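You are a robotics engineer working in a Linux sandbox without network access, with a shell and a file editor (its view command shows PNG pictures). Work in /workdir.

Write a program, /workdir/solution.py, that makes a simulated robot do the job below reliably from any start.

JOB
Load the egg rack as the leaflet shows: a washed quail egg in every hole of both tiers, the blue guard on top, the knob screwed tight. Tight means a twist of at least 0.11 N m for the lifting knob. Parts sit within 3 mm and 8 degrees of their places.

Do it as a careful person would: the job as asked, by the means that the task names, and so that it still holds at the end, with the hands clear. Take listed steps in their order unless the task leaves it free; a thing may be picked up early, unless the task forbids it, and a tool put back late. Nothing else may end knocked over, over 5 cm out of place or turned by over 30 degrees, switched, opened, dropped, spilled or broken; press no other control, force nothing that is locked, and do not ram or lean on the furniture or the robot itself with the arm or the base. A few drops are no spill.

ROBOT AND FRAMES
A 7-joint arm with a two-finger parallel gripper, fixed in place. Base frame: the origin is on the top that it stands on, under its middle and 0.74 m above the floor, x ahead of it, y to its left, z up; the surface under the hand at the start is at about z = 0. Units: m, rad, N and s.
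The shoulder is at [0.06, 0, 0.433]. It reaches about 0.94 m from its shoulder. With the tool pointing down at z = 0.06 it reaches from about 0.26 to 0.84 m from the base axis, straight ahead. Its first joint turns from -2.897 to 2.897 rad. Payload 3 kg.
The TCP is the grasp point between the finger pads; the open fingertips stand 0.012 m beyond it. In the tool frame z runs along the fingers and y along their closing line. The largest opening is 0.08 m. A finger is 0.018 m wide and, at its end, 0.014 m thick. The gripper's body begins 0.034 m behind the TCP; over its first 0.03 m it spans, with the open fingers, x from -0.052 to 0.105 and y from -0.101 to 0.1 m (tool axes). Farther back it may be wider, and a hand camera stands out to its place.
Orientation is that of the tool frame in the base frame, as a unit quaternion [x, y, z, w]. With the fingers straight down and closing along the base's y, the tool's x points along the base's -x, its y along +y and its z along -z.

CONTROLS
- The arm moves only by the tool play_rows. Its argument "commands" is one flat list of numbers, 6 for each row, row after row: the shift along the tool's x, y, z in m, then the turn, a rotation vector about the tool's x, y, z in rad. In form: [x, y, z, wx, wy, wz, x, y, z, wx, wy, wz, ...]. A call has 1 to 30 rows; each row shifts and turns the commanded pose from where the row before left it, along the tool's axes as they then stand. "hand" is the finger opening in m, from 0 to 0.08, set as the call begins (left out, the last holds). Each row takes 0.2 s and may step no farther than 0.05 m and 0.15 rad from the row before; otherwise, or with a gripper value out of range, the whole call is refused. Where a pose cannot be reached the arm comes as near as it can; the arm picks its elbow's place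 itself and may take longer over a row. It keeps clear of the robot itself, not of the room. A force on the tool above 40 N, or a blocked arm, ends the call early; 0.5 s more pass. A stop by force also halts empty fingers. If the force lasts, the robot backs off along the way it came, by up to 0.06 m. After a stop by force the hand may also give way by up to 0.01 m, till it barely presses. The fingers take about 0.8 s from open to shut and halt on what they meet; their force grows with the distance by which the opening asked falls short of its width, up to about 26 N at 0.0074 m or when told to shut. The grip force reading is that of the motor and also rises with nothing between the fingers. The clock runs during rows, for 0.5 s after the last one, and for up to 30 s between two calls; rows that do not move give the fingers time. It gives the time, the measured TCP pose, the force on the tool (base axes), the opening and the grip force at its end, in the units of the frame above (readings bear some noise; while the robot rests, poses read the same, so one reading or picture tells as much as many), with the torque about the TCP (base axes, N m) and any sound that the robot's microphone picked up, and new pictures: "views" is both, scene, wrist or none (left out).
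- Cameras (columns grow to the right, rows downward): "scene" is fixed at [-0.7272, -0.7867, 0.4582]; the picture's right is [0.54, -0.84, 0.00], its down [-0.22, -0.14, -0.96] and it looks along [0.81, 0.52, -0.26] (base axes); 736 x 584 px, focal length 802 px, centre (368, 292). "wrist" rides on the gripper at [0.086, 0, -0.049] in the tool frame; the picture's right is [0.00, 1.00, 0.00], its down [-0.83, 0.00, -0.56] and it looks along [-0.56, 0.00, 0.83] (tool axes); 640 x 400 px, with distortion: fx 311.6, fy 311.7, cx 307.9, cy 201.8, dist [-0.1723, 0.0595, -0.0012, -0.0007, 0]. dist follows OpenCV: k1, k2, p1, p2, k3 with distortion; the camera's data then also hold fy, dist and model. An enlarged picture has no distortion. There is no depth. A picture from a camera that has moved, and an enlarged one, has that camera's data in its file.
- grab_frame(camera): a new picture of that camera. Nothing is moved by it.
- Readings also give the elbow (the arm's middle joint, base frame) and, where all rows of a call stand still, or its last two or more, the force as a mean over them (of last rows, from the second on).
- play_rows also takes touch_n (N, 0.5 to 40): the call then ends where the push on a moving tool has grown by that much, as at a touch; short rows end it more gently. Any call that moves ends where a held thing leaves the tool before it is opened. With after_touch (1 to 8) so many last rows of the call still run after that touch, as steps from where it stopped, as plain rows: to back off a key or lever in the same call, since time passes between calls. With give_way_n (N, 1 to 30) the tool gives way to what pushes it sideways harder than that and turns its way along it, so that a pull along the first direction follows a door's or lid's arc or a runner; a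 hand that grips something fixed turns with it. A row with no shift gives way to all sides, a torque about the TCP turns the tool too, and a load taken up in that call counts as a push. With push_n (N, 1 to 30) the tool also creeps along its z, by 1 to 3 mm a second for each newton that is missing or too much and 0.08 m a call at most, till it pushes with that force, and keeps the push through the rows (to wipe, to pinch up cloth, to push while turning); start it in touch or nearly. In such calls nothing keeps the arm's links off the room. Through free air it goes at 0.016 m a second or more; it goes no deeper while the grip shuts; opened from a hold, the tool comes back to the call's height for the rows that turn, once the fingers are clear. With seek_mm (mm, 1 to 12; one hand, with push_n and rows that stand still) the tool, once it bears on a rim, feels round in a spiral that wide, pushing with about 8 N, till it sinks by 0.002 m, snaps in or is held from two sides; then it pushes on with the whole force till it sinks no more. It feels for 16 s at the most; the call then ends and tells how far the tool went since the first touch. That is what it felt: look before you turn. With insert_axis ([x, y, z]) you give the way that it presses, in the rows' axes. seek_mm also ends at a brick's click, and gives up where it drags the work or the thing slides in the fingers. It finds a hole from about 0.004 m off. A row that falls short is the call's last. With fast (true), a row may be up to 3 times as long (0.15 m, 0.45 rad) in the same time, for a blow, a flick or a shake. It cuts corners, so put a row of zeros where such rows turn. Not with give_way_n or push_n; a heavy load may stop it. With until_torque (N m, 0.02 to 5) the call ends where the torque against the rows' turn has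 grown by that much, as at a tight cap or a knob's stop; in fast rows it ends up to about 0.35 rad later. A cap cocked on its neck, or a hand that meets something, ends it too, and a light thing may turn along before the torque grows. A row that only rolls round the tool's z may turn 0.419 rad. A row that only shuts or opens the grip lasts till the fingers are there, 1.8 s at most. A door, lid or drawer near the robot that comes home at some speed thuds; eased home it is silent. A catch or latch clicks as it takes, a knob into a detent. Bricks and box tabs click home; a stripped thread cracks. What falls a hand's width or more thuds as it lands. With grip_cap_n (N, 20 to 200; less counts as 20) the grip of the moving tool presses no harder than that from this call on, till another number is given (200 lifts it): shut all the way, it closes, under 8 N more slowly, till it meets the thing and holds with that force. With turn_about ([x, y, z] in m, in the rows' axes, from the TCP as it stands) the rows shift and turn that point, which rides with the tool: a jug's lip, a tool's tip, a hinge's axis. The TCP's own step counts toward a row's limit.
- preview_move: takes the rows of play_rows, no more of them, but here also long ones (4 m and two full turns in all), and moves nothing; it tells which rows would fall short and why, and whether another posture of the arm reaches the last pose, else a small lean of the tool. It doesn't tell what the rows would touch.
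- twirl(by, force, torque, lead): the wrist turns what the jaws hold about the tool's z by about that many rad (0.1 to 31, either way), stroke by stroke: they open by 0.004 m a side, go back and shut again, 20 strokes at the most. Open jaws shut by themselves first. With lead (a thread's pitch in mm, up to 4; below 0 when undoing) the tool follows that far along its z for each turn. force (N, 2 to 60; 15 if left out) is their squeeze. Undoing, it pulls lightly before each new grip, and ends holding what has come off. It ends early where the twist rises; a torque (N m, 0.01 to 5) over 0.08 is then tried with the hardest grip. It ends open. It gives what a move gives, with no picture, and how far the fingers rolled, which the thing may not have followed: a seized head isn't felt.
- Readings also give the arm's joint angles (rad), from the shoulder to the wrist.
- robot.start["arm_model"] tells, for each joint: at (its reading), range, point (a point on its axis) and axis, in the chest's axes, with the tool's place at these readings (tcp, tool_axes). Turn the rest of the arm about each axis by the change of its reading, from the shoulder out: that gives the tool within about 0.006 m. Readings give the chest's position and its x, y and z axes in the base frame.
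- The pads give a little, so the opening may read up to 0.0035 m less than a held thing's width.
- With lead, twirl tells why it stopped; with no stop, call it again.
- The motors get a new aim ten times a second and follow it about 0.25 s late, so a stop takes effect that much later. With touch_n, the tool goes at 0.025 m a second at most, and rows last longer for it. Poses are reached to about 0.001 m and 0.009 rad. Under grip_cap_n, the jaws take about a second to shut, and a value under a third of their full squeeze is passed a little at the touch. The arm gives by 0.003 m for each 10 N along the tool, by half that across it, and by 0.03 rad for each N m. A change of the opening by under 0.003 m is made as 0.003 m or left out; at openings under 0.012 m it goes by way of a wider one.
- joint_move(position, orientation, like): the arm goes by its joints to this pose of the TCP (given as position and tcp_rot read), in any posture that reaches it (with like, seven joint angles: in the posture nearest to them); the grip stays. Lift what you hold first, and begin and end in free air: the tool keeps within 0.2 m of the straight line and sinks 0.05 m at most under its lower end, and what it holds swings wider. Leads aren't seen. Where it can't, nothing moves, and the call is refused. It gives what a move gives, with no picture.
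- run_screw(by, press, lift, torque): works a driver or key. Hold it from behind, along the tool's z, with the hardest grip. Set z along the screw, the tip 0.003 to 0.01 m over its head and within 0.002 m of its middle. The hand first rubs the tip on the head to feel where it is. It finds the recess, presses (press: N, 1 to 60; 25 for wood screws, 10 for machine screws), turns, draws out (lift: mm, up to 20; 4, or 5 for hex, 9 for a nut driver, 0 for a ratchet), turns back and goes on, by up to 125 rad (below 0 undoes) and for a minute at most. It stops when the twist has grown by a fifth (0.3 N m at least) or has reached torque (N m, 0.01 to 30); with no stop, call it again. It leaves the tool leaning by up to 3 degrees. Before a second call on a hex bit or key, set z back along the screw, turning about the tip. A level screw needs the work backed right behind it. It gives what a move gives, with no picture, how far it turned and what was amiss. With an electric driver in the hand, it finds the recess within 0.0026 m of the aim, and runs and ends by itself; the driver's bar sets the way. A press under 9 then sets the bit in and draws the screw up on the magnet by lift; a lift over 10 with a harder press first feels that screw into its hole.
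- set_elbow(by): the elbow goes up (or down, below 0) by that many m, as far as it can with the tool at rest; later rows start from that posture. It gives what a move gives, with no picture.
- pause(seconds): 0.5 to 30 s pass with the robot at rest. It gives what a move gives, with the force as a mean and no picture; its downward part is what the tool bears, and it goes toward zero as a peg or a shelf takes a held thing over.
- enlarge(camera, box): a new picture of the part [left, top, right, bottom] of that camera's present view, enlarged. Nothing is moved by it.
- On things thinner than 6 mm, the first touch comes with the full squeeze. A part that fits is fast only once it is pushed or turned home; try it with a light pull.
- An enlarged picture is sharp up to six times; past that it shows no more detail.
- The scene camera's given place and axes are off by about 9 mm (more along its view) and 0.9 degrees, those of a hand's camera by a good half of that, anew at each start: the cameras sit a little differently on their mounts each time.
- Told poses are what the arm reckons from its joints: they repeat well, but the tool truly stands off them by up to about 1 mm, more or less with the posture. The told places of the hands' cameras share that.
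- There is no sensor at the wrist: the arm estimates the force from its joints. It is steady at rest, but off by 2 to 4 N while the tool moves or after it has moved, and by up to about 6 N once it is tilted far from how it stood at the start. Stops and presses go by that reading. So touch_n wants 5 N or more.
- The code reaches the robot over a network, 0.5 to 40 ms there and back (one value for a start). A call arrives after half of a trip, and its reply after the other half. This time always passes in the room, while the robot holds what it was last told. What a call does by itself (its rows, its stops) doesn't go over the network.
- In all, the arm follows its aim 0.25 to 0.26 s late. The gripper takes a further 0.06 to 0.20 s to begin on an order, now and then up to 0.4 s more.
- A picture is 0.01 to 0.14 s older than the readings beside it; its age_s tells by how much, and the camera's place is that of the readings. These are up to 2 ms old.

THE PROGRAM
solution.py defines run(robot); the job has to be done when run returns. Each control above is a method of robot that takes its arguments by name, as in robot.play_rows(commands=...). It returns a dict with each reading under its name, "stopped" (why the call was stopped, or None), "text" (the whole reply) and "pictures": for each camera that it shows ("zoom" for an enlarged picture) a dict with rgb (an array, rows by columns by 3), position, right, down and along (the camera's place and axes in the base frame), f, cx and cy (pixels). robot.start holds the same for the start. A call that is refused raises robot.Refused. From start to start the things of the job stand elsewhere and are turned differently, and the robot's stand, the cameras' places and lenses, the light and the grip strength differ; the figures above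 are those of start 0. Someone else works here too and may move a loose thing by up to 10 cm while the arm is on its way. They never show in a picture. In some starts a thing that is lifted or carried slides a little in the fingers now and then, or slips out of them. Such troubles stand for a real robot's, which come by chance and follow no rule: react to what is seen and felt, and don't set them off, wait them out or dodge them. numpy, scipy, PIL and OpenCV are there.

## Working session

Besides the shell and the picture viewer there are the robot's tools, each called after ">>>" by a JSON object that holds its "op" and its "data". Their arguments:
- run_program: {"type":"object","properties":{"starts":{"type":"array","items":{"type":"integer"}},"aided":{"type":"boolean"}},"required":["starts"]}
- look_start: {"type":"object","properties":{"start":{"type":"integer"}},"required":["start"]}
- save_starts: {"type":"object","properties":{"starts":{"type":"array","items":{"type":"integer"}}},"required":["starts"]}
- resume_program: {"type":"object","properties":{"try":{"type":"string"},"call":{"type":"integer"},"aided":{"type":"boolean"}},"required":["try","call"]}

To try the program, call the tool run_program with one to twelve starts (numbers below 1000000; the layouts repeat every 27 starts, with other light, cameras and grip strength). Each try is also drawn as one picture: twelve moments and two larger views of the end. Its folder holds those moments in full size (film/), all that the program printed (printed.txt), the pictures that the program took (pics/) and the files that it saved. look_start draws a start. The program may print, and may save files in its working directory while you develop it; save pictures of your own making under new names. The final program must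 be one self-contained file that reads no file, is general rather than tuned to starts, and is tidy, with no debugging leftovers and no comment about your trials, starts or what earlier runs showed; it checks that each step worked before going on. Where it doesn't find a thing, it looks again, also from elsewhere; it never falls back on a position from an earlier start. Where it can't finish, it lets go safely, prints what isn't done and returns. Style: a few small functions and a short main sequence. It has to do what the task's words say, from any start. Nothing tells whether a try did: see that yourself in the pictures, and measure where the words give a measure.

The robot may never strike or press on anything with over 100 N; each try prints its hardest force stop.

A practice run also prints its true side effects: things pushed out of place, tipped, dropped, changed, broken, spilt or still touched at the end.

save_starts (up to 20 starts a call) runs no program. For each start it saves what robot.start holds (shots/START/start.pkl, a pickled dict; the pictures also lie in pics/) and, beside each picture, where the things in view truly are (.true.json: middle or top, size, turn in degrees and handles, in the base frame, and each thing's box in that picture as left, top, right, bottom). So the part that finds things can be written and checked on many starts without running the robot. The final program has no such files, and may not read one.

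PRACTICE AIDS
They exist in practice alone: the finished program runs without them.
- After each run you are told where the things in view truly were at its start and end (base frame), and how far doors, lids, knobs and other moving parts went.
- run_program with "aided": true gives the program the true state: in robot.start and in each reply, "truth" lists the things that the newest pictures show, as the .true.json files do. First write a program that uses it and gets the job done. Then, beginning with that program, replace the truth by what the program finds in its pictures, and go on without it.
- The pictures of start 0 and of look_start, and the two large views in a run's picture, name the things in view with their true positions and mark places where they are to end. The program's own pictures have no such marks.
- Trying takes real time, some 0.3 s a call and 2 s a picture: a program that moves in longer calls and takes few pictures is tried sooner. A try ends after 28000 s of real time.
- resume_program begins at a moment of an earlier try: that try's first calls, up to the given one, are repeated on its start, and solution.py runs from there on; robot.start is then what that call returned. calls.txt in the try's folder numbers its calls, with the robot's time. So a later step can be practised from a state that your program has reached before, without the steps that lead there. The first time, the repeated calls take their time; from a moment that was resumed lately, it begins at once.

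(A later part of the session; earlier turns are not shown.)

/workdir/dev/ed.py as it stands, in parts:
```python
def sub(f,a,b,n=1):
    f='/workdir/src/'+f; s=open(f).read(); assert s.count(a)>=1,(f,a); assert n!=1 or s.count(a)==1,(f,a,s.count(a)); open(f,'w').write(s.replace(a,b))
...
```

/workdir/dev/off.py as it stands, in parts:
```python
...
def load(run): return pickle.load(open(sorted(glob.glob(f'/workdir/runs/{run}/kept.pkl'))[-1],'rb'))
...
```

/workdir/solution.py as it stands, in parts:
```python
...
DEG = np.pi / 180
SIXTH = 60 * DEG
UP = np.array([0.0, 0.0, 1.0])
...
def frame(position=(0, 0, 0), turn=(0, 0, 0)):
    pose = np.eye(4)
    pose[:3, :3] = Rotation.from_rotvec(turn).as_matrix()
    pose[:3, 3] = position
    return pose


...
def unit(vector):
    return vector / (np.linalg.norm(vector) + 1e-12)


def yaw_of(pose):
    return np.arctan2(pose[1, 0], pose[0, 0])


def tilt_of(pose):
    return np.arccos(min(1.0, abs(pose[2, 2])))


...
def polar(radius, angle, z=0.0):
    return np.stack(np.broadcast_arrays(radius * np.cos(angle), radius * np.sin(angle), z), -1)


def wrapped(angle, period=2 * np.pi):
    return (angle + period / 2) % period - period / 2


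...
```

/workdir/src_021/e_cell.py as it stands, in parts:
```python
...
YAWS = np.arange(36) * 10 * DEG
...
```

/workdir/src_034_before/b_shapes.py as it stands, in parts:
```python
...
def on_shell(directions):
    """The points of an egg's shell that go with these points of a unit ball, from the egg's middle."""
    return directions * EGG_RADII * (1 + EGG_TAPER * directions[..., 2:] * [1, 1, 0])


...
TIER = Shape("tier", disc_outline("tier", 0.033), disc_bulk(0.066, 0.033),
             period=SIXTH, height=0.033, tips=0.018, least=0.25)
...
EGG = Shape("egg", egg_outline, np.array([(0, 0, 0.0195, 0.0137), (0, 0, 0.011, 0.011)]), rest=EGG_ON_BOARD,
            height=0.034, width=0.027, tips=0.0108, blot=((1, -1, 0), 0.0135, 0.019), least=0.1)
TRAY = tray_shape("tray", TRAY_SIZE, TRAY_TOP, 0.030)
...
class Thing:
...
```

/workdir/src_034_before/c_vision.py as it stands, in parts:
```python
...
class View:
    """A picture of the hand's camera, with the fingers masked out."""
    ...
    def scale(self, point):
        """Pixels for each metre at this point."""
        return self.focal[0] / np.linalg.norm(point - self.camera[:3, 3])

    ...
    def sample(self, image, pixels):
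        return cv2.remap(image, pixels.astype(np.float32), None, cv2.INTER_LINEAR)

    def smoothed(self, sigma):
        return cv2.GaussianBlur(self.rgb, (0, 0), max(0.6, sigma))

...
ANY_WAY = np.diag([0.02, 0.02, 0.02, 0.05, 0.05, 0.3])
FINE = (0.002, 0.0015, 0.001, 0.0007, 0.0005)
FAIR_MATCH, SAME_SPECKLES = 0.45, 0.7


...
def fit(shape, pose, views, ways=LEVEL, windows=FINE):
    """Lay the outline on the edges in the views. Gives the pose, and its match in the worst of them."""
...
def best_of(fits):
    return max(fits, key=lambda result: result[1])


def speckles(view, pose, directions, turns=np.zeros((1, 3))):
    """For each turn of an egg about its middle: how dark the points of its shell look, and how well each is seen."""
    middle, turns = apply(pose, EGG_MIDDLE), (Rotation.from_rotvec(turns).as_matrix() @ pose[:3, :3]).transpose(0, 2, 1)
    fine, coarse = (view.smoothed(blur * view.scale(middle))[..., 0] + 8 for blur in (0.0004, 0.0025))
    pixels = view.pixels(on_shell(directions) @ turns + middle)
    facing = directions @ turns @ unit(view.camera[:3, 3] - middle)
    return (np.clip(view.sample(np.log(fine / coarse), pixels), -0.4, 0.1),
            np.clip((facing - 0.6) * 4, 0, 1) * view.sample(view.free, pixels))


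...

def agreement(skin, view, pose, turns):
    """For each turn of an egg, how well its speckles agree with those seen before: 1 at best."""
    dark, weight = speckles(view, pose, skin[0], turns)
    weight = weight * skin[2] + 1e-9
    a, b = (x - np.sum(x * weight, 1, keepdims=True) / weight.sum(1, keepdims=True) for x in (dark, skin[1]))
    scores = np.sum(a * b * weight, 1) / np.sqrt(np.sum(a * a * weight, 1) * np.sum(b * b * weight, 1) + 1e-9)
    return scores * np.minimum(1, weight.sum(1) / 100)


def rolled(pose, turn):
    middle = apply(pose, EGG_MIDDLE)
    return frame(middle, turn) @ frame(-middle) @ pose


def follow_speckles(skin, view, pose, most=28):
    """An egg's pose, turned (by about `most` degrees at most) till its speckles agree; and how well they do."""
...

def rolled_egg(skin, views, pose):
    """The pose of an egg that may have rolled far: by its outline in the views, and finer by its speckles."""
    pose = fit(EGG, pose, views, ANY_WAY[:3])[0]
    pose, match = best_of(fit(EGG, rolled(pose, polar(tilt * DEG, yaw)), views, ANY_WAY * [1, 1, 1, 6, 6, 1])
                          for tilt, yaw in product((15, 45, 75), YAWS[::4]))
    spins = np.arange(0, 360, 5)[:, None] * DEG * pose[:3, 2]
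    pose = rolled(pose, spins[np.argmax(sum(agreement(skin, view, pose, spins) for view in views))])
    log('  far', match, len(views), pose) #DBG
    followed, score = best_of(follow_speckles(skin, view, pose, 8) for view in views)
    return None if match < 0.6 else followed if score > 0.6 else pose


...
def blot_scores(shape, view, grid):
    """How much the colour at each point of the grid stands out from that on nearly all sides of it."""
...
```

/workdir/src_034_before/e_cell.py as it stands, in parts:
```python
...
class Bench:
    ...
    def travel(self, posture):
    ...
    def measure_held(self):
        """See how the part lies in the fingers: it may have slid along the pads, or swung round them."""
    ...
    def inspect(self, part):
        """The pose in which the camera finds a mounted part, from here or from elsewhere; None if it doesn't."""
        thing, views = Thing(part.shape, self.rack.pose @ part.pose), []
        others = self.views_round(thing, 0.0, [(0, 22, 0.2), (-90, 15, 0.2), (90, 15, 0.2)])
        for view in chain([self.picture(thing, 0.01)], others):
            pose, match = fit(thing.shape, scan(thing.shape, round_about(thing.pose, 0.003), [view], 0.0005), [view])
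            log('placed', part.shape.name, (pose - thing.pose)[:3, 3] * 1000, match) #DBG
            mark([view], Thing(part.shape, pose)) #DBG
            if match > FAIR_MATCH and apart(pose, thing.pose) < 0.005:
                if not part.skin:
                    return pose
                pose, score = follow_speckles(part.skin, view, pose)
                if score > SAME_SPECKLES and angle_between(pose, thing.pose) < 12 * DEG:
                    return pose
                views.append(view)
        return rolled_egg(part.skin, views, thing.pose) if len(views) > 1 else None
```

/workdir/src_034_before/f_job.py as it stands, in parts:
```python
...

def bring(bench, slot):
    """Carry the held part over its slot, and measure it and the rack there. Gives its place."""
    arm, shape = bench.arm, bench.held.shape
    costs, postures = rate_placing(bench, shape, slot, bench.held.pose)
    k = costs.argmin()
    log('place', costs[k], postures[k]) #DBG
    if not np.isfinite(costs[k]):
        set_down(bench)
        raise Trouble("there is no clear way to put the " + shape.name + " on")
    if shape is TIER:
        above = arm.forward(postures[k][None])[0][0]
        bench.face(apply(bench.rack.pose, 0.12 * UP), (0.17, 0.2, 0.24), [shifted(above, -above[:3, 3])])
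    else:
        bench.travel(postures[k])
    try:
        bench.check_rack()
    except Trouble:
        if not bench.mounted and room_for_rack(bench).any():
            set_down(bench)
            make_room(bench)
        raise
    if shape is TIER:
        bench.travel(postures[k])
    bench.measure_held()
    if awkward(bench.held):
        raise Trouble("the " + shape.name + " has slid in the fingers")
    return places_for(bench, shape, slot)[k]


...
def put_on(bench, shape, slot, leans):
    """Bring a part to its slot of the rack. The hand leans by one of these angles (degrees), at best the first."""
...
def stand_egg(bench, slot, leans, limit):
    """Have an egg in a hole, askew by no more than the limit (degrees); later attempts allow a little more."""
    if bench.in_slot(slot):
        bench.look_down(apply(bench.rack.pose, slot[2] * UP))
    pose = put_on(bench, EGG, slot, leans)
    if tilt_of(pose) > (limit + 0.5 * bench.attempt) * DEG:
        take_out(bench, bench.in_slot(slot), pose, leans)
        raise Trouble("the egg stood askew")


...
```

```bash
cd /workdir && grep '  search egg' runs/072_start315/log.txt | awk '$1<100{print $1,$4,$5,$6}' | tr '\n' ';'; echo; grep '  search egg' runs/072_start315/log.txt | awk '$1>1250{print $1,$4}' | tr '\n' ';'; echo; for d in runs/0[5-7]*/log.txt; do grep '  search egg' $d | awk -v d=$d '$4!="board" && $1<80{n++; if(n==12) print $4}'; done | sort -n | tr '\n' ' '; cat dev/blot.py | head -30
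```

```text
17 board 0.69 (265.7;62 0.27 (214.2 378.7;62 0.25 (264.2 430.7;62 0.24 (316.2 484.7;62 0.20 (264.2 534.7;62 0.19 (264.2 378.7;62 0.18 (314.2 430.7;62 0.17 (266.2 484.7;62 0.17 (316.2 534.7;62 0.17 (212.2 428.7;62 0.16 (214.2 482.7;62 0.14 (318.2 380.7;74 0.26 (266.2 428.7;74 0.26 (214.2 376.7;74 0.24 (316.2 484.7;74 0.21 (264.2 534.7;74 0.19 (264.2 482.7;74 0.19 (266.2 382.7;74 0.18 (316.2 534.7;74 0.17 (316.2 430.7;74 0.17 (214.2 428.7;74 0.16 (214.2 482.7;74 0.14 (318.2 380.7;74 0.11 (214.2 534.7;
1265 0.26;1265 0.24;1265 0.23;1265 0.23;1265 0.18;1265 0.14;1277 0.26;1277 0.24;1277 0.23;1277 0.23;1277 0.19;1277 0.15;1289 0.25;1289 0.23;1289 0.23;1289 0.21;1289 0.17;1289 0.13;1301 0.26;1301 0.23;1301 0.23;1301 0.23;1301 0.18;1301 0.14;1313 0.25;1313 0.24;1313 0.23;1313 0.21;1313 0.16;1313 0.13;1325 0.25;1325 0.24;1325 0.23;1325 0.22;1325 0.16;1325 0.14;1337 0.24;1337 0.24;1337 0.22;1337 0.22;1337 0.16;1337 0.13;1349 0.26;1349 0.24;1349 0.24;1349 0.23;1349 0.19;1349 0.14;1361 0.24;1361 0.23;1361 0.23;1361 0.21;1361 0.17;1361 0.14;
0.14 0.15 0.15 0.15 0.15 0.15 0.15 0.16 0.16 0.16 0.16 0.17 0.17 0.17 0.17 0.17 0.17 0.17 0.17 0.18 0.18 0.18 0.18 0.18 0.18 0.18 0.18 0.18 0.18 0.18 0.18 0.18 0.18 0.19 0.19 0.19 0.19 0.19 0.19 0.19 0.19 0.19 0.19 0.19 0.20 0.20 0.20 0.20 0.21 0.21 0.26 exec(open('/workdir/dev/off.py').read())
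def log(*a): pass
import re
def cands(shape,views,mid,span,n=5,taken=()):
    size=2.2*shape.blot[1]; ticks=np.arange(-span-size,span+size,0.002); grid=np.dstack(np.meshgrid(ticks,ticks))+mid[:2]
    best=np.max([blot_scores(shape,v,grid) for v in views],0)[0]*(abs(grid-mid[:2]).max(2)<=span); out=[]
    for xy,r in taken: best[np.linalg.norm(grid-xy,axis=2)<r]=0
    for _ in range(n):
        at=np.unravel_index(best.argmax(),best.shape); out.append('%.2f(%.0f,%.0f)'%(best[at],*grid[at]*1000)); best[np.linalg.norm(grid-grid[at],axis=2)<0.025]=0
    return ' '.join(out)
for run,near,far in (('023_start70',[62,63,64],range(70,78)),('023_start12',[100,101,102],range(108,116)),('023_start3',[47,48,49],range(56,64)),('023_start5',[43,44,45],range(52,60)),('023_start10',[21,22,23],range(29,37))):
    K=load(run)['kept']; L=open(f'/workdir/runs/{run}/log.txt').read()
    g=re.findall(r'scenery tray \((\S+) (\S+)',L)[-1]; mid=np.array([float(g[0]),float(g[1])])/1e3
    g=re.findall(r'scenery leaflet \((\S+) (\S+) \S+ y(\S+)',L)[-1]; wall=upright((float(g[0])/1e3,float(g[1])/1e3),0,float(g[2])*DEG)
    taken=[(apply(wall,(20,0,0))[:2],20),(STAND.mean(0),0.23)]
    for sh in(SPACER,KNOB):
        print(run,sh.name,'near',cands(sh,[view_of(K[i]) for i in near],mid,0.2,taken=taken))
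        print(run,sh.name,'far ',cands(sh,[view_of(K[i]) for i in far],mid,0.45,taken=taken))
```

```bash
cd /workdir && cat > dev/egg_blot.py <<'E'
import pickle,sys,types,glob,re,os,numpy as np,cv2
src=''.join(open('/workdir/src/'+f).read() for f in ('a_head.py','b_shapes.py','c_vision.py'))
def log(*a): pass
exec(src)
def view_of(k):
    p=dict(k['picture']); p['rgb']=cv2.imdecode(p['rgb'],1)
    return View(p,types.SimpleNamespace(joints=k['joints'],pose=k['tool'],opening=k['opening']),k['mount'])
if not os.path.exists('/workdir/dev/egg_blot.pkl'):
    D=[]; seen=set()
    for f in sorted(glob.glob('/workdir/runs/0[2-9]*/log.txt'))[::-1]:
        d=f.rsplit('/',1)[0]; L=open(f).read(); st=d.split('start')[1]
        E=re.findall(r'^ *(\d+) stock egg \((\S+) (\S+) .* pic (\S+)',L,re.M)[:12]
        if st in seen or len(E)<12 or len({e[0] for e in E})>1 or not os.path.exists(d+'/kept.pkl'): continue
        K=pickle.load(open(d+'/kept.pkl','rb'))['kept']; ids=[int(x) for x in E[0][3].split(',')][:3]
        r=re.findall(r'search rack \S+ \((\S+) (\S+)',L)
        if not r: continue
        s=lambda k:{x:k.get(x) for x in ('picture','tool','joints','opening','mount')}
        xy=np.array([[float(e[1]),float(e[2])] for e in E])/1e3; seen.add(st)
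        D.append((st,xy,np.array(r[0],float)/1e3,[s(K[i]) for i in ids]))
        if st=='315': D.append((st+'a',xy,np.array(r[0],float)/1e3,[s(K[i-3]) for i in ids]))
    pickle.dump(D,open('/workdir/dev/egg_blot.pkl','wb'))
D=pickle.load(open('/workdir/dev/egg_blot.pkl','rb'))
for w in eval(sys.argv[1]):
    EGG.blot=(w,0.0135,0.019); R=[]
    for st,xy,rack,ks in D:
        mid=xy.mean(0); ticks=np.arange(-0.23,0.23,0.002); grid=np.dstack(np.meshgrid(ticks,ticks))+mid
        best=np.max([blot_scores(EGG,view_of(k),grid) for k in ks],0)[0]*(abs(grid-mid).max(2)<=0.2)
        d=np.linalg.norm(grid[:,:,None]-xy,axis=3)
        true=[best[d[...,j]<0.006].max() for j in range(12)]
        ok=(d.min(2)>0.025)&(np.linalg.norm(grid-rack,axis=2)>0.07)
        R.append((min(true),best[ok].max(),best[ok&(d.min(2)<0.045)].max(),st))
    a=np.array([r[:3] for r in R])
    print(w,len(R),'true low',[(r[3],round(float(r[0]),2)) for r in sorted(R)[:4]],'false high',np.sort(a[:,1])[-5:].round(2),'near false',np.sort(a[:,2])[-3:].round(2),'margin',np.sort(a[:,0]-a[:,1])[:4].round(2))
E
time python3 dev/egg_blot.py "[(1,-1,0),(1,-0.8,-0.2),(1,-0.5,-0.5),(1,-1.3,0.3),(1,-0.9,0),(1,-1.1,0)]"
```

```text
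(1, -1, 0) 70 true low [('315a', 0.1), ('315', 0.11), ('117', 0.15), ('112', 0.15)] false high [0.03 0.03 0.03 0.03 0.04] near false [0.01 0.01 0.04] margin [0.1  0.11 0.12 0.13]
(1, -0.8, -0.2) 70 true low [('315a', 0.11), ('315', 0.12), ('117', 0.15), ('213', 0.16)] false high [0.04 0.04 0.04 0.04 0.04] near false [0.02 0.02 0.04] margin [0.1  0.11 0.12 0.13]
(1, -0.5, -0.5) 70 true low [('315', 0.12), ('315a', 0.12), ('117', 0.16), ('213', 0.16)] false high [0.05 0.05 0.05 0.06 0.06] near false [0.02 0.03 0.05] margin [0.1  0.11 0.11 0.12]
(1, -1.3, 0.3) 70 true low [('315a', 0.11), ('315', 0.12), ('117', 0.13), ('213', 0.13)] false high [0.02 0.02 0.02 0.03 0.03] near false [0.01 0.02 0.03] margin [0.1  0.11 0.12 0.12]
(1, -0.9, 0) 70 true low [('315a', 0.09), ('315', 0.1), ('117', 0.13), ('112', 0.13)] false high [0.03 0.03 0.03 0.04 0.04] near false [0.02 0.02 0.04] margin [0.08 0.09 0.11 0.11]
(1, -1.1, 0) 70 true low [('315a', 0.11), ('315', 0.14), ('117', 0.16), ('213', 0.16)] false high [0.05 0.05 0.05 0.05 0.06] near false [0.02 0.02 0.03] margin [0.09 0.1  0.13 0.13]
real	0m36.115s
user	0m31.043s
sys	0m2.488s
```

```bash
cd /workdir && python3 - <<'E'
exec(open('/workdir/dev/ed.py').read())
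sub('c_vision.py','''    fine, coarse = (view.smoothed(blur * view.scale(middle))[..., 0] + 8 for blur in (0.0004, 0.0025))
    pixels = view.pixels(on_shell(directions) @ turns + middle)
    facing = directions @ turns @ unit(view.camera[:3, 3] - middle)
    return (np.clip(view.sample(np.log(fine / coarse), pixels), -0.4, 0.1),
''','''    fine, coarse = (view.smoothed(blur * view.scale(middle)) + 8 for blur in (0.0004, 0.0013))
    trust = (coarse * np.clip((230 - coarse) / 50, 0.001, 1)) ** 2      # in a bright colour, unless it is burnt out
    pixels = view.pixels(on_shell(directions) @ turns + middle)
    facing = directions @ turns @ unit(view.camera[:3, 3] - middle)
    return (np.clip(view.sample(np.average(np.log(fine / coarse), 2, trust), pixels), -0.13, 0.08),
''')
sub('c_vision.py','''def agreement(skin, view, pose, turns):''','''def agreement(skin, view, pose, turns=np.zeros((1, 3))):''')
sub('c_vision.py','''def speckles(view, pose, directions, turns=np.zeros((1, 3))):''','''def speckles(view, pose, directions, turns=NO_TURN):''')
sub('c_vision.py','''def agreement(skin, view, pose, turns=np.zeros((1, 3))):''','''def agreement(skin, view, pose, turns=NO_TURN):''')
sub('c_vision.py','''FAIR_MATCH, SAME_SPECKLES = 0.45, 0.7
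''','''NO_TURN = np.zeros((1, 3))
FAIR_MATCH, SAME_SPECKLES = 0.45, 0.7
''')
sub('c_vision.py','''    pose, match = best_of(fit(EGG, rolled(pose, polar(tilt * DEG, yaw)), views, ANY_WAY * [1, 1, 1, 6, 6, 1])
                          for tilt, yaw in product((15, 45, 75), YAWS[::4]))
''','''    pose, _ = best_of(fit(EGG, rolled(pose, polar(tilt * DEG, yaw)), views, ANY_WAY * [1, 1, 1, 6, 6, 1])
                      for tilt, yaw in product((15, 45, 75), YAWS[::4]))
''')
sub('c_vision.py','''def rolled_egg(skin, views, pose):
    """The pose of an egg that may have rolled far: by its outline in the views, and finer by its speckles."""
''','''def far_rolls(skin, views, pose):
    """Poses for an egg that may have rolled far: by its outline in the views, and finer by its speckles in each."""
''')
sub('c_vision.py','''    log('  far', match, len(views), pose) #DBG
    followed, score = best_of(follow_speckles(skin, view, pose, 8) for view in views)
    return None if match < 0.6 else followed if score > 0.6 else pose
''','''    log('  far', len(views), pose) #DBG
    return [follow_speckles(skin, view, pose, 8)[0] for view in views]


def likeness(skin, views, pose):
    """How well both the speckles and the outline of an egg in this pose agree with all the views."""
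    fits = [fit(EGG, pose, [view], windows=FINE[1:]) for view in views]
    return sum(agreement(skin, view, moved)[0] + 1.5 * match for view, (moved, match) in zip(views, fits))
''')
sub('e_cell.py','''        thing, views = Thing(part.shape, self.rack.pose @ part.pose), []
''','''        thing, views, poses = Thing(part.shape, self.rack.pose @ part.pose), [], []
''')
sub('e_cell.py','''                views.append(view)
        return rolled_egg(part.skin, views, thing.pose) if len(views) > 1 else None
''','''                views.append(view)
                poses.append(pose)
        if len(views) < 2:
            return None
        return max(poses + far_rolls(part.skin, views, thing.pose), key=lambda pose: likeness(part.skin, views, pose))
''')
sub('b_shapes.py','least=0.1)','least=0.06)')
sub('f_job.py','''    if shape is TIER:
        bench.travel(postures[k])
    bench.measure_held()
''','''    if shape is TIER:
        bench.travel(postures[k])
    elif shape is EGG:
        bench.rack.pose = bench.rack.pose @ frame(turn=tier_nudge(bench) * UP)
    bench.measure_held()
''')
sub('f_job.py','''def bring(bench, slot):''','''def tier_nudge(bench):
    """The small turn by which an egg, as it goes in, is to bring its tier back to the middle of its play."""
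    astray = wrapped(bench.post_yaw - yaw_of(bench.rack.pose), SIXTH)
    log('  astray', astray / DEG) #DBG
    return np.copysign(np.clip(abs(astray) - 1.5 * DEG, 0, 1.2 * DEG), astray)


def bring(bench, slot):''')
sub('f_job.py','''    pose = put_on(bench, EGG, slot, leans)
''','''    pose = put_on(bench, EGG, slot, leans)
    log('egg tilt', tilt_of(pose) / DEG) #DBG
''')
E
./build.sh final && python3 dev/lint.py; ./build.sh && python3 dev/mock.py 021_start29 | tail -2; cat dev/truth_tail.py >> solution.py
```

```text
1700 solution.py
unused local pads_outline eye 246
unused local outline_scores score 567
1791 solution.py
The rack is loaded and its knob is tight.
021_start29 calls 685 32s t0.8/45 e1.4/10 e1.4/20 e1.0/10 e0.9/10 e0.9/10 e1.5/10 s2.1/15 t0.5/45 e1.9/10 e1.9/20 e1.5/20 e1.5/10 e1.3/10 e2.4/20 g1.1/0 k0.8/0
```

>>> {"op": "run_program", "data": {"starts": [315,109,321,322,323,324,325,326,327,328,329,330], "aided": true}}

```text
start 315: the program ran to its end; ended at 1138 s after 871 calls; force stops 0; side effects: none; picture: runs/073_start315/film.png
truly, at the start (base frame, m): egg rack foot middle [0.391, 0.221, 0.067], turned -108.0 degrees; egg tier middle [0.255, 0.033, 0.027], turned -94.0 degrees; washed quail egg middle [0.212, 0.534, 0.03], turned -90.0 degrees; washed quail egg middle [0.213, 0.482, 0.03], turned 0.0 degrees; washed quail egg middle [0.213, 0.43, 0.03], turned 90.0 degrees; washed quail egg middle [0.214, 0.378, 0.03], turned -180.0 degrees; washed quail egg middle [0.264, 0.535, 0.03], turned -90.0 degrees; washed quail egg middle [0.265, 0.483, 0.03], turned 0.0 degrees; egg tier middle [0.243, -0.126, 0.027], turned -94.0 degrees; washed quail egg middle [0.265, 0.431, 0.03], turned 90.0 degrees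; washed quail egg middle [0.266, 0.379, 0.03], turned -180.0 degrees; washed quail egg middle [0.316, 0.535, 0.03], turned -90.0 degrees; washed quail egg middle [0.317, 0.483, 0.03], turned 0.0 degrees; washed quail egg middle [0.317, 0.431, 0.03], turned 90.0 degrees; washed quail egg middle [0.318, 0.379, 0.03], turned -180.0 degrees; orange spacer middle [0.342, -0.104, 0.018], turned -87.0 degrees
truly, at the end (base frame, m): egg rack foot middle [0.391, 0.221, 0.067], turned -108.0 degrees; egg tier middle [0.391, 0.221, 0.089], turned -47.0 degrees; washed quail egg middle [0.36, 0.255, 0.036], turned 43.0 degrees; washed quail egg middle [0.405, 0.265, 0.036], turned 84.0 degrees; washed quail egg middle [0.346, 0.211, 0.035], turned -88.0 degrees; egg tier middle [0.391, 0.221, 0.041], turned 13.0 degrees; washed quail egg middle [0.36, 0.254, 0.085], turned -67.0 degrees; washed quail egg middle [0.378, 0.177, 0.085], turned 59.0 degrees; washed quail egg middle [0.436, 0.231, 0.085], turned -82.0 degrees; washed quail egg middle [0.405, 0.265, 0.085], turned 22.0 degrees; washed quail egg middle [0.423, 0.187, 0.084], turned 42.0 degrees; washed quail egg middle [0.346, 0.21, 0.085], turned 132.0 degrees; blue egg guard middle [0.391, 0.221, 0.114], turned -47.0 degrees; lifting knob middle [0.391, 0.221, 0.137], turned -106.0 degrees; egg rack leaflet middle [0.614, 0.148, 0.133], turned -94.0 degrees
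The rack is loaded and its knob is tight.
mounted 17 real 1020 s, cpu 119 s

start 109: the program ran to its end; ended at 991 s after 709 calls; force stops 0; side effects: none; picture: runs/073_start109/film.png
truly, at the start (base frame, m): egg rack foot middle [0.35, 0.132, 0.067], turned -82.0 degrees; egg tier middle [0.221, -0.054, 0.027], turned -89.0 degrees; washed quail egg middle [0.214, 0.428, 0.03], turned -90.0 degrees; washed quail egg middle [0.214, 0.376, 0.03], turned 0.0 degrees; washed quail egg middle [0.214, 0.324, 0.03], turned 90.0 degrees; washed quail egg middle [0.214, 0.272, 0.03], turned 180.0 degrees; washed quail egg middle [0.266, 0.428, 0.03], turned -90.0 degrees; washed quail egg middle [0.266, 0.376, 0.03], turned 0.0 degrees; egg tier middle [0.223, -0.214, 0.027], turned -89.0 degrees; washed quail egg middle [0.266, 0.324, 0.03], turned 90.0 degrees; washed quail egg middle [0.266, 0.272, 0.03], turned 180.0 degrees; washed quail egg middle [0.318, 0.428, 0.03], turned -90.0 degrees; washed quail egg middle [0.318, 0.376, 0.03], turned 0.0 degrees; washed quail egg middle [0.318, 0.324, 0.03], turned 90.0 degrees; washed quail egg middle [0.318, 0.272, 0.03], turned 180.0 degrees; orange spacer middle [0.407, -0.135, 0.018], turned -89.0 degrees
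truly, at the end (base frame, m): egg rack foot middle [0.349, 0.131, 0.067], turned -83.0 degrees; egg tier middle [0.349, 0.131, 0.089], turned -24.0 degrees; washed quail egg middle [0.307, 0.151, 0.035], turned 60.0 degrees; washed quail egg middle [0.354, 0.086, 0.084], turned 60.0 degrees; egg tier middle [0.349, 0.131, 0.041], turned -25.0 degrees; washed quail egg middle [0.345, 0.177, 0.036], turned 98.0 degrees; washed quail egg middle [0.311, 0.105, 0.084], turned 103.0 degrees; washed quail egg middle [0.307, 0.15, 0.084], turned -31.0 degrees; washed quail egg middle [0.391, 0.113, 0.084], turned 8.0 degrees; washed quail egg middle [0.344, 0.177, 0.084], turned 99.0 degrees; washed quail egg middle [0.386, 0.158, 0.085], turned 71.0 degrees; blue egg guard middle [0.349, 0.131, 0.114], turned 96.0 degrees; lifting knob middle [0.349, 0.131, 0.137], turned -27.0 degrees; egg rack leaflet middle [0.617, 0.154, 0.133], turned -94.0 degrees; green egg board middle [0.27, 0.349, 0.016], turned -91.0 degrees
The rack is loaded and its knob is tight.
mounted 17 real 906 s, cpu 93 s

start 321: the program ran to its end; ended at 504 s after 391 calls; force stops 0; side effects: none; picture: runs/073_start321/film.png
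truly, at the start (base frame, m): egg rack foot middle [0.302, 0.218, 0.067], turned 96.0 degrees; egg tier middle [0.246, 0.03, 0.027], turned -87.0 degrees; washed quail egg middle [0.214, 0.528, 0.03], turned -90.0 degrees; washed quail egg middle [0.214, 0.476, 0.03], turned 0.0 degrees; washed quail egg middle [0.214, 0.424, 0.03], turned 90.0 degrees; washed quail egg middle [0.214, 0.372, 0.03], turned 180.0 degrees; washed quail egg middle [0.266, 0.528, 0.03], turned -90.0 degrees; washed quail egg middle [0.266, 0.476, 0.03], turned 0.0 degrees; egg tier middle [0.255, -0.13, 0.027], turned -87.0 degrees; washed quail egg middle [0.266, 0.424, 0.03], turned 90.0 degrees; washed quail egg middle [0.266, 0.372, 0.03], turned 180.0 degrees; washed quail egg middle [0.318, 0.528, 0.03], turned -90.0 degrees; washed quail egg middle [0.318, 0.476, 0.03], turned 0.0 degrees; washed quail egg middle [0.318, 0.424, 0.03], turned 90.0 degrees; washed quail egg middle [0.318, 0.372, 0.03], turned 180.0 degrees; blue egg guard middle [0.381, 0.037, 0.018], turned -87.0 degrees
truly, at the end (base frame, m): egg rack foot middle [0.251, 0.24, 0.067], turned 93.0 degrees; egg tier middle [0.246, 0.03, 0.027], turned -87.0 degrees; washed quail egg middle [0.214, 0.529, 0.03], turned -153.0 degrees; washed quail egg middle [0.215, 0.477, 0.03], turned -3.0 degrees; washed quail egg middle [0.215, 0.425, 0.03], turned 6.0 degrees; washed quail egg middle [0.214, 0.373, 0.03], turned 136.0 degrees; washed quail egg middle [0.266, 0.529, 0.03], turned -92.0 degrees; washed quail egg middle [0.266, 0.477, 0.03], turned 100.0 degrees; egg tier middle [0.251, 0.24, 0.041], turned 93.0 degrees; washed quail egg middle [0.266, 0.425, 0.03], turned 110.0 degrees; washed quail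 egg middle [0.266, 0.373, 0.03], turned 136.0 degrees; washed quail egg middle [0.318, 0.529, 0.03], turned -93.0 degrees; washed quail egg middle [0.319, 0.477, 0.03], turned -2.0 degrees; washed quail egg middle [0.318, 0.425, 0.03], turned 87.0 degrees; washed quail egg middle [0.318, 0.373, 0.03], turned 176.0 degrees; orange spacer middle [0.37, -0.149, 0.018], turned 180.0 degrees
Not finished: there is no clear way to put the egg on. Still to do: put on 1 x guard, put on 1 x tier, put on 1 x spacer, put on 1 x knob, put on 12 x egg, screw the knob tight.
mounted 1 real 406 s, cpu 46 s

start 322: the program ran to its end; ended at 1191 s after 894 calls; force stops 0; side effects: none; picture: runs/073_start322/film.png
truly, at the start (base frame, m): egg rack foot middle [0.36, 0.131, 0.067], turned 104.0 degrees; egg tier middle [0.231, -0.066, 0.027], turned -90.0 degrees; washed quail egg middle [0.218, 0.428, 0.03], turned -92.0 degrees; washed quail egg middle [0.217, 0.377, 0.03], turned -2.0 degrees; washed quail egg middle [0.215, 0.325, 0.03], turned 88.0 degrees; washed quail egg middle [0.214, 0.273, 0.03], turned 178.0 degrees; washed quail egg middle [0.27, 0.427, 0.03], turned -92.0 degrees; washed quail egg middle [0.269, 0.375, 0.03], turned -2.0 degrees; egg tier middle [0.231, -0.226, 0.027], turned -90.0 degrees; washed quail egg middle [0.267, 0.323, 0.03], turned 88.0 degrees; washed quail egg middle [0.266, 0.271, 0.03], turned 178.0 degrees; washed quail egg middle [0.322, 0.426, 0.03], turned -92.0 degrees; washed quail egg middle [0.321, 0.374, 0.03], turned -2.0 degrees; washed quail egg middle [0.319, 0.322, 0.03], turned 88.0 degrees; washed quail egg middle [0.318, 0.27, 0.03], turned 178.0 degrees; orange spacer middle [0.351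, -0.289, 0.018], turned 140.0 degrees
truly, at the end (base frame, m): egg rack foot middle [0.351, 0.142, 0.067], turned 103.0 degrees; egg tier middle [0.351, 0.142, 0.089], turned 41.0 degrees; washed quail egg middle [0.307, 0.156, 0.036], turned -49.0 degrees; washed quail egg middle [0.341, 0.188, 0.036], turned 92.0 degrees; washed quail egg middle [0.36, 0.097, 0.084], turned 77.0 degrees; washed quail egg middle [0.385, 0.174, 0.036], turned -31.0 degrees; egg tier middle [0.351, 0.143, 0.041], turned 44.0 degrees; washed quail egg middle [0.317, 0.112, 0.084], turned -146.0 degrees; washed quail egg middle [0.308, 0.157, 0.085], turned -20.0 degrees; washed quail egg middle [0.395, 0.127, 0.084], turned 29.0 degrees; washed quail egg middle [0.342, 0.187, 0.085], turned 93.0 degrees; washed quail egg middle [0.386, 0.172, 0.084], turned 38.0 degrees; blue egg guard middle [0.351, 0.142, 0.114], turned -19.0 degrees; lifting knob middle [0.351, 0.142, 0.137], turned 145.0 degrees; egg rack leaflet middle [0.575, 0.166, 0.133], turned -90.0 degrees; green egg board middle [0.271, 0.35, 0.016], turned -91.0 degrees
The rack is loaded and its knob is tight.
mounted 17 real 1051 s, cpu 123 s

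start 323: the program ran to its end; ended at 1100 s after 829 calls; force stops 0; side effects: none; picture: runs/073_start323/film.png
truly, at the start (base frame, m): egg rack foot middle [0.389, 0.128, 0.067], turned -77.0 degrees; egg tier middle [0.253, -0.057, 0.027], turned -88.0 degrees; washed quail egg middle [0.215, 0.429, 0.03], turned -92.0 degrees; washed quail egg middle [0.214, 0.377, 0.03], turned -2.0 degrees; washed quail egg middle [0.213, 0.325, 0.03], turned 89.0 degrees; washed quail egg middle [0.212, 0.273, 0.03], turned 178.0 degrees; washed quail egg middle [0.267, 0.428, 0.03], turned -92.0 degrees; washed quail egg middle [0.266, 0.376, 0.03], turned -2.0 degrees; egg tier middle [0.257, -0.217, 0.027], turned -88.0 degrees; washed quail egg middle [0.265, 0.324, 0.03], turned 88.0 degrees; washed quail egg middle [0.264, 0.272, 0.03], turned 179.0 degrees; washed quail egg middle [0.319, 0.427, 0.03], turned -92.0 degrees; washed quail egg middle [0.318, 0.375, 0.03], turned -2.0 degrees; washed quail egg middle [0.317, 0.323, 0.03], turned 88.0 degrees; washed quail egg middle [0.316, 0.271, 0.03], turned 179.0 degrees; orange spacer middle [0.378, -0.162, 0.018], turned 1.0 degrees
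truly, at the end (base frame, m): egg rack foot middle [0.389, 0.128, 0.067], turned -75.0 degrees; egg tier middle [0.389, 0.128, 0.089], turned 47.0 degrees; washed quail egg middle [0.345, 0.141, 0.035], turned 77.0 degrees; washed quail egg middle [0.345, 0.138, 0.084], turned -141.0 degrees; egg tier middle [0.389, 0.128, 0.041], turned 44.0 degrees; washed quail egg middle [0.378, 0.173, 0.036], turned 102.0 degrees; washed quail egg middle [0.358, 0.095, 0.085], turned 75.0 degrees; washed quail egg middle [0.403, 0.084, 0.085], turned 63.0 degrees; washed quail egg middle [0.376, 0.172, 0.084], turned 34.0 degrees; washed quail egg middle [0.434, 0.118, 0.084], turned 81.0 degrees; washed quail egg middle [0.421, 0.161, 0.084], turned -146.0 degrees; blue egg guard middle [0.389, 0.128, 0.114], turned -15.0 degrees; lifting knob middle [0.389, 0.128, 0.137], turned 93.0 degrees; egg rack leaflet middle [0.613, 0.202, 0.133], turned -84.0 degrees
The rack is loaded and its knob is tight.
mounted 17 real 1003 s, cpu 108 s

start 324: the program ran to its end; ended at 1188 s after 898 calls; force stops 0; side effects: none; picture: runs/073_start324/film.png
truly, at the start (base frame, m): egg rack foot middle [0.339, -0.101, 0.067], turned -126.0 degrees; egg tier middle [0.151, -0.176, 0.027], turned -137.0 degrees; washed quail egg middle [0.489, 0.186, 0.03], turned -135.0 degrees; washed quail egg middle [0.453, 0.15, 0.03], turned -45.0 degrees; washed quail egg middle [0.416, 0.113, 0.03], turned 45.0 degrees; washed quail egg middle [0.379, 0.076, 0.03], turned 135.0 degrees; washed quail egg middle [0.526, 0.15, 0.03], turned -135.0 degrees; washed quail egg middle [0.489, 0.113, 0.03], turned -45.0 degrees; egg tier middle [0.034, -0.286, 0.027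], turned -137.0 degrees; washed quail egg middle [0.453, 0.076, 0.03], turned 45.0 degrees; washed quail egg middle [0.416, 0.04, 0.03], turned 135.0 degrees; washed quail egg middle [0.563, 0.113, 0.03], turned -135.0 degrees; washed quail egg middle [0.526, 0.076, 0.03], turned -45.0 degrees; washed quail egg middle [0.489, 0.04, 0.03], turned 45.0 degrees; washed quail egg middle [0.452, 0.003, 0.03], turned 135.0 degrees; orange spacer middle [0.188, -0.359, 0.018], turned 49.0 degrees
truly, at the end (base frame, m): egg rack foot middle [0.374, -0.102, 0.067], turned -125.0 degrees; egg tier middle [0.374, -0.102, 0.089], turned -5.0 degrees; washed quail egg middle [0.402, -0.066, 0.035], turned -64.0 degrees; washed quail egg middle [0.328, -0.098, 0.085], turned -124.0 degrees; washed quail egg middle [0.347, -0.139, 0.084], turned -106.0 degrees; egg tier middle [0.374, -0.102, 0.041], turned -8.0 degrees; washed quail egg middle [0.328, -0.095, 0.035], turned 164.0 degrees; washed quail egg middle [0.357, -0.059, 0.035], turned -150.0 degrees; washed quail egg middle [0.393, -0.143, 0.085], turned 116.0 degrees; washed quail egg middle [0.4, -0.064, 0.084], turned -16.0 degrees; washed quail egg middle [0.354, -0.06, 0.085], turned 145.0 degrees; washed quail egg middle [0.42, -0.106, 0.085], turned 67.0 degrees; blue egg guard middle [0.374, -0.102, 0.114], turned -127.0 degrees; lifting knob middle [0.374, -0.102, 0.137], turned 56.0 degrees; egg rack leaflet middle [0.471, -0.403, 0.133], turned -122.0 degrees; green egg board middle [0.474, 0.092, 0.016], turned -135.0 degrees
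The rack is loaded and its knob is tight.
mounted 17 real 1056 s, cpu 117 s

start 325: the program ran to its end; ended at 1148 s after 825 calls; force stops 0; side effects: none; picture: runs/073_start325/film.png
truly, at the start (base frame, m): egg rack foot middle [0.35, 0.132, 0.067], turned -82.0 degrees; egg tier middle [0.221, -0.054, 0.027], turned -89.0 degrees; washed quail egg middle [0.214, 0.428, 0.03], turned -90.0 degrees; washed quail egg middle [0.214, 0.376, 0.03], turned 0.0 degrees; washed quail egg middle [0.214, 0.324, 0.03], turned 90.0 degrees; washed quail egg middle [0.214, 0.272, 0.03], turned 180.0 degrees; washed quail egg middle [0.266, 0.428, 0.03], turned -90.0 degrees; washed quail egg middle [0.266, 0.376, 0.03], turned 0.0 degrees; egg tier middle [0.223, -0.214, 0.027], turned -89.0 degrees; washed quail egg middle [0.266, 0.324, 0.03], turned 90.0 degrees; washed quail egg middle [0.266, 0.272, 0.03], turned 180.0 degrees; washed quail egg middle [0.318, 0.428, 0.03], turned -90.0 degrees; washed quail egg middle [0.318, 0.376, 0.03], turned 0.0 degrees; washed quail egg middle [0.318, 0.324, 0.03], turned 90.0 degrees; washed quail egg middle [0.318, 0.272, 0.03], turned 180.0 degrees; orange spacer middle [0.407, -0.135, 0.018], turned -89.0 degrees
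truly, at the end (base frame, m): egg rack foot middle [0.351, 0.132, 0.067], turned -82.0 degrees; egg tier middle [0.35, 0.132, 0.089], turned -24.0 degrees; washed quail egg middle [0.308, 0.15, 0.035], turned 153.0 degrees; washed quail egg middle [0.393, 0.114, 0.085], turned 128.0 degrees; washed quail egg middle [0.345, 0.178, 0.036], turned 9.0 degrees; egg tier middle [0.351, 0.132, 0.041], turned -23.0 degrees; washed quail egg middle [0.309, 0.151, 0.084], turned -70.0 degrees; washed quail egg middle [0.313, 0.105, 0.084], turned 148.0 degrees; washed quail egg middle [0.355, 0.086, 0.084], turned 148.0 degrees; washed quail egg middle [0.346, 0.178, 0.084], turned 100.0 degrees; washed quail egg middle [0.388, 0.159, 0.085], turned 77.0 degrees; blue egg guard middle [0.351, 0.132, 0.114], turned -23.0 degrees; lifting knob middle [0.351, 0.132, 0.137], turned -136.0 degrees; egg rack leaflet middle [0.617, 0.154, 0.133], turned -94.0 degrees; green egg board middle [0.27, 0.35, 0.016], turned -90.0 degrees
The rack is loaded and its knob is tight.
mounted 17 real 1017 s, cpu 105 s

start 326: the program ran to its end; ended at 1111 s after 861 calls; force stops 0; side effects: none; picture: runs/073_start326/film.png
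truly, at the start (base frame, m): egg rack foot middle [0.329, 0.126, 0.067], turned 177.0 degrees; egg tier middle [0.245, -0.043, 0.027], turned -90.0 degrees; washed quail egg middle [0.214, 0.428, 0.03], turned -90.0 degrees; washed quail egg middle [0.214, 0.376, 0.03], turned 0.0 degrees; washed quail egg middle [0.214, 0.324, 0.03], turned 90.0 degrees; washed quail egg middle [0.214, 0.272, 0.03], turned 180.0 degrees; washed quail egg middle [0.266, 0.428, 0.03], turned -90.0 degrees; washed quail egg middle [0.266, 0.376, 0.03], turned 0.0 degrees; egg tier middle [0.245, -0.203, 0.027], turned -90.0 degrees; washed quail egg middle [0.266, 0.324, 0.03], turned 90.0 degrees; washed quail egg middle [0.266, 0.272, 0.03], turned 180.0 degrees; washed quail egg middle [0.318, 0.428, 0.03], turned -90.0 degrees; washed quail egg middle [0.318, 0.376, 0.03], turned 0.0 degrees; washed quail egg middle [0.318, 0.324, 0.03], turned 90.0 degrees; washed quail egg middle [0.318, 0.272, 0.03], turned 180.0 degrees; orange spacer middle [0.412, -0.16, 0.018], turned -165.0 degrees
truly, at the end (base frame, m): egg rack foot middle [0.364, 0.127, 0.067], turned 177.0 degrees; egg tier middle [0.364, 0.127, 0.089], turned -3.0 degrees; washed quail egg middle [0.342, 0.168, 0.035], turned 33.0 degrees; washed quail egg middle [0.34, 0.089, 0.085], turned 28.0 degrees; washed quail egg middle [0.318, 0.129, 0.035], turned -6.0 degrees; egg tier middle [0.364, 0.127, 0.041], turned -2.0 degrees; washed quail egg middle [0.388, 0.167, 0.036], turned 72.0 degrees; washed quail egg middle [0.319, 0.129, 0.085], turned -30.0 degrees; washed quail egg middle [0.343, 0.168, 0.084], turned -61.0 degrees; washed quail egg middle [0.386, 0.086, 0.084], turned -55.0 degrees; washed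 quail egg middle [0.389, 0.166, 0.084], turned 77.0 degrees; washed quail egg middle [0.41, 0.125, 0.085], turned -162.0 degrees; blue egg guard middle [0.364, 0.127, 0.114], turned -63.0 degrees; lifting knob middle [0.364, 0.127, 0.137], turned 14.0 degrees; egg rack leaflet middle [0.618, 0.126, 0.133], turned -88.0 degrees
The rack is loaded and its knob is tight.
mounted 17 real 1011 s, cpu 109 s

start 327: the program ran to its end; ended at 1005 s after 741 calls; force stops 0; side effects: none; picture: runs/073_start327/film.png
truly, at the start (base frame, m): egg rack foot middle [0.463, 0.278, 0.067], turned -88.0 degrees; egg tier middle [0.641, 0.237, 0.027], turned 2.0 degrees; washed quail egg middle [0.165, 0.215, 0.03], turned 0.0 degrees; washed quail egg middle [0.217, 0.215, 0.03], turned 90.0 degrees; washed quail egg middle [0.268, 0.216, 0.03], turned -180.0 degrees; washed quail egg middle [0.321, 0.216, 0.03], turned -90.0 degrees; washed quail egg middle [0.165, 0.267, 0.03], turned 0.0 degrees; washed quail egg middle [0.216, 0.267, 0.03], turned 90.0 degrees; egg tier middle [0.801, 0.243, 0.027], turned 2.0 degrees; washed quail egg middle [0.268, 0.268, 0.03], turned 180.0 degrees; washed quail egg middle [0.32, 0.268, 0.03], turned -90.0 degrees; washed quail egg middle [0.164, 0.319, 0.03], turned 0.0 degrees; washed quail egg middle [0.216, 0.319, 0.03], turned 90.0 degrees; washed quail egg middle [0.268, 0.32, 0.03], turned 180.0 degrees; washed quail egg middle [0.32, 0.32, 0.03], turned -90.0 degrees; orange spacer middle [0.733, 0.377, 0.018], turned 102.0 degrees
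truly, at the end (base frame, m): egg rack foot middle [0.462, 0.28, 0.067], turned -89.0 degrees; egg tier middle [0.462, 0.28, 0.041], turned 90.0 degrees; washed quail egg middle [0.502, 0.302, 0.085], turned -92.0 degrees; washed quail egg middle [0.463, 0.326, 0.084], turned 40.0 degrees; washed quail egg middle [0.502, 0.303, 0.036], turned -123.0 degrees; washed quail egg middle [0.501, 0.256, 0.085], turned -39.0 degrees; washed quail egg middle [0.422, 0.304, 0.085], turned 106.0 degrees; egg tier middle [0.462, 0.28, 0.089], turned 89.0 degrees; washed quail egg middle [0.461, 0.234, 0.085], turned 18.0 degrees; washed quail egg middle [0.421, 0.257, 0.084], turned 178.0 degrees; washed quail egg middle [0.502, 0.257, 0.035], turned 131.0 degrees; washed quail egg middle [0.462, 0.234, 0.035], turned 169.0 degrees; blue egg guard middle [0.462, 0.28, 0.114], turned 31.0 degrees; lifting knob middle [0.462, 0.28, 0.137], turned -118.0 degrees; green egg board middle [0.244, 0.269, 0.016], turned 1.0 degrees
The rack is loaded and its knob is tight.
mounted 17 real 913 s, cpu 97 s

start 328: the program ran to its end; ended at 1296 s after 1025 calls; force stops 0; side effects: none; picture: runs/073_start328/film.png
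truly, at the start (base frame, m): egg rack foot middle [0.348, -0.081, 0.067], turned -145.0 degrees; egg tier middle [0.15, -0.176, 0.027], turned -137.0 degrees; washed quail egg middle [0.489, 0.186, 0.03], turned -135.0 degrees; washed quail egg middle [0.453, 0.15, 0.03], turned -45.0 degrees; washed quail egg middle [0.416, 0.113, 0.03], turned 45.0 degrees; washed quail egg middle [0.379, 0.076, 0.03], turned 135.0 degrees; washed quail egg middle [0.526, 0.15, 0.03], turned -135.0 degrees; washed quail egg middle [0.489, 0.113, 0.03], turned -45.0 degrees; egg tier middle [0.034, -0.286, 0.027], turned -137.0 degrees; washed quail egg middle [0.453, 0.076, 0.03], turned 45.0 degrees; washed quail egg middle [0.416, 0.04, 0.03], turned 135.0 degrees; washed quail egg middle [0.563, 0.113, 0.03], turned -135.0 degrees; washed quail egg middle [0.526, 0.076, 0.03], turned -45.0 degrees; washed quail egg middle [0.489, 0.04, 0.03], turned 45.0 degrees; washed quail egg middle [0.452, 0.003, 0.03], turned 135.0 degrees; orange spacer middle [0.15, -0.338, 0.018], turned -134.0 degrees
truly, at the end (base frame, m): egg rack foot middle [0.373, -0.089, 0.067], turned -147.0 degrees; egg tier middle [0.373, -0.089, 0.089], turned -89.0 degrees; washed quail egg middle [0.375, -0.135, 0.035], turned 173.0 degrees; washed quail egg middle [0.334, -0.114, 0.036], turned -67.0 degrees; washed quail egg middle [0.333, -0.067, 0.084], turned 36.0 degrees; egg tier middle [0.373, -0.089, 0.041], turned -87.0 degrees; washed quail egg middle [0.332, -0.068, 0.036], turned -106.0 degrees; washed quail egg middle [0.333, -0.113, 0.085], turned -69.0 degrees; washed quail egg middle [0.373, -0.135, 0.084], turned -143.0 degrees; washed quail egg middle [0.372, -0.043, 0.084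], turned 79.0 degrees; washed quail egg middle [0.412, -0.065, 0.085], turned 110.0 degrees; washed quail egg middle [0.413, -0.111, 0.084], turned 170.0 degrees; blue egg guard middle [0.373, -0.089, 0.114], turned -87.0 degrees; lifting knob middle [0.373, -0.089, 0.137], turned 13.0 degrees; egg rack leaflet middle [0.567, -0.311, 0.133], turned -131.0 degrees; green egg board middle [0.475, 0.092, 0.016], turned -135.0 degrees
The rack is loaded and its knob is tight.
mounted 17 real 1103 s, cpu 132 s

start 329: the program ran to its end; ended at 1048 s after 754 calls; force stops 0; side effects: none; picture: runs/073_start329/film.png
truly, at the start (base frame, m): egg rack foot middle [0.338, -0.142, 0.067], turned -146.0 degrees; egg tier middle [0.141, -0.216, 0.027], turned -141.0 degrees; washed quail egg middle [0.454, 0.151, 0.03], turned -135.0 degrees; washed quail egg middle [0.417, 0.114, 0.03], turned -45.0 degrees; washed quail egg middle [0.381, 0.078, 0.03], turned 45.0 degrees; washed quail egg middle [0.344, 0.041, 0.03], turned 135.0 degrees; washed quail egg middle [0.491, 0.114, 0.03], turned -135.0 degrees; washed quail egg middle [0.454, 0.078, 0.03], turned -45.0 degrees; egg tier middle [0.017, -0.317, 0.027], turned -141.0 degrees; washed quail egg middle [0.417, 0.041, 0.03], turned 45.0 degrees; washed quail egg middle [0.38, 0.004, 0.03], turned 135.0 degrees; washed quail egg middle [0.527, 0.078, 0.03], turned -135.0 degrees; washed quail egg middle [0.491, 0.041, 0.03], turned -45.0 degrees; washed quail egg middle [0.454, 0.004, 0.03], turned 45.0 degrees; washed quail egg middle [0.417, -0.033, 0.03], turned 135.0 degrees; orange spacer middle [0.126, -0.406, 0.018], turned -138.0 degrees
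truly, at the end (base frame, m): egg rack foot middle [0.338, -0.141, 0.067], turned -146.0 degrees; egg tier middle [0.338, -0.141, 0.089], turned -85.0 degrees; washed quail egg middle [0.334, -0.096, 0.036], turned -67.0 degrees; washed quail egg middle [0.297, -0.122, 0.085], turned -26.0 degrees; washed quail egg middle [0.296, -0.123, 0.035], turned 161.0 degrees; egg tier middle [0.338, -0.141, 0.041], turned -144.0 degrees; washed quail egg middle [0.375, -0.114, 0.035], turned 25.0 degrees; washed quail egg middle [0.301, -0.168, 0.084], turned 127.0 degrees; washed quail egg middle [0.376, -0.115, 0.085], turned -121.0 degrees; washed quail egg middle [0.342, -0.187, 0.084], turned -6.0 degrees; washed quail egg middle [0.334, -0.095, 0.084], turned 127.0 degrees; washed quail egg middle [0.38, -0.161, 0.084], turned 173.0 degrees; blue egg guard middle [0.339, -0.141, 0.114], turned -147.0 degrees; lifting knob middle [0.338, -0.141, 0.137], turned 52.0 degrees; egg rack leaflet middle [0.456, -0.392, 0.133], turned -136.0 degrees; green egg board middle [0.439, 0.057, 0.016], turned -135.0 degrees
The rack is loaded and its knob is tight.
mounted 17 real 933 s, cpu 96 s

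start 330: the program ran to its end; ended at 1032 s after 760 calls; force stops 0; side effects: none; picture: runs/073_start330/film.png
truly, at the start (base frame, m): egg rack foot middle [0.382, 0.089, 0.067], turned 91.0 degrees; egg tier middle [0.253, -0.092, 0.027], turned -89.0 degrees; washed quail egg middle [0.214, 0.378, 0.03], turned -90.0 degrees; washed quail egg middle [0.214, 0.326, 0.03], turned 0.0 degrees; washed quail egg middle [0.214, 0.274, 0.03], turned 90.0 degrees; washed quail egg middle [0.214, 0.222, 0.03], turned 180.0 degrees; washed quail egg middle [0.266, 0.378, 0.03], turned -90.0 degrees; washed quail egg middle [0.266, 0.326, 0.03], turned 0.0 degrees; egg tier middle [0.255, -0.252, 0.027], turned -89.0 degrees; washed quail egg middle [0.266, 0.274, 0.03], turned 90.0 degrees; washed quail egg middle [0.266, 0.222, 0.03], turned 180.0 degrees; washed quail egg middle [0.318, 0.378, 0.03], turned -90.0 degrees; washed quail egg middle [0.318, 0.326, 0.03], turned 0.0 degrees; washed quail egg middle [0.318, 0.274, 0.03], turned 90.0 degrees; washed quail egg middle [0.318, 0.222, 0.03], turned 180.0 degrees; orange spacer middle [0.375, -0.193, 0.018], turned -1.0 degrees
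truly, at the end (base frame, m): egg rack foot middle [0.382, 0.089, 0.067], turned 91.0 degrees; egg tier middle [0.382, 0.089, 0.089], turned 31.0 degrees; washed quail egg middle [0.382, 0.043, 0.035], turned 161.0 degrees; washed quail egg middle [0.343, 0.065, 0.085], turned -120.0 degrees; washed quail egg middle [0.422, 0.113, 0.084], turned 109.0 degrees; washed quail egg middle [0.343, 0.066, 0.036], turned -28.0 degrees; washed quail egg middle [0.422, 0.066, 0.035], turned -23.0 degrees; egg tier middle [0.382, 0.089, 0.041], turned 30.0 degrees; washed quail egg middle [0.383, 0.043, 0.085], turned 102.0 degrees; washed quail egg middle [0.342, 0.111, 0.085], turned 102.0 degrees; washed quail egg middle [0.423, 0.067, 0.084], turned 109.0 degrees; washed quail egg middle [0.382, 0.135, 0.085], turned 61.0 degrees; blue egg guard middle [0.383, 0.089, 0.114], turned -29.0 degrees; lifting knob middle [0.382, 0.089, 0.137], turned -84.0 degrees; egg rack leaflet middle [0.616, 0.135, 0.133], turned -80.0 degrees; green egg board middle [0.27, 0.299, 0.016], turned -90.0 degrees
The rack is loaded and its knob is tight.
mounted 17 real 904 s, cpu 96 s
```

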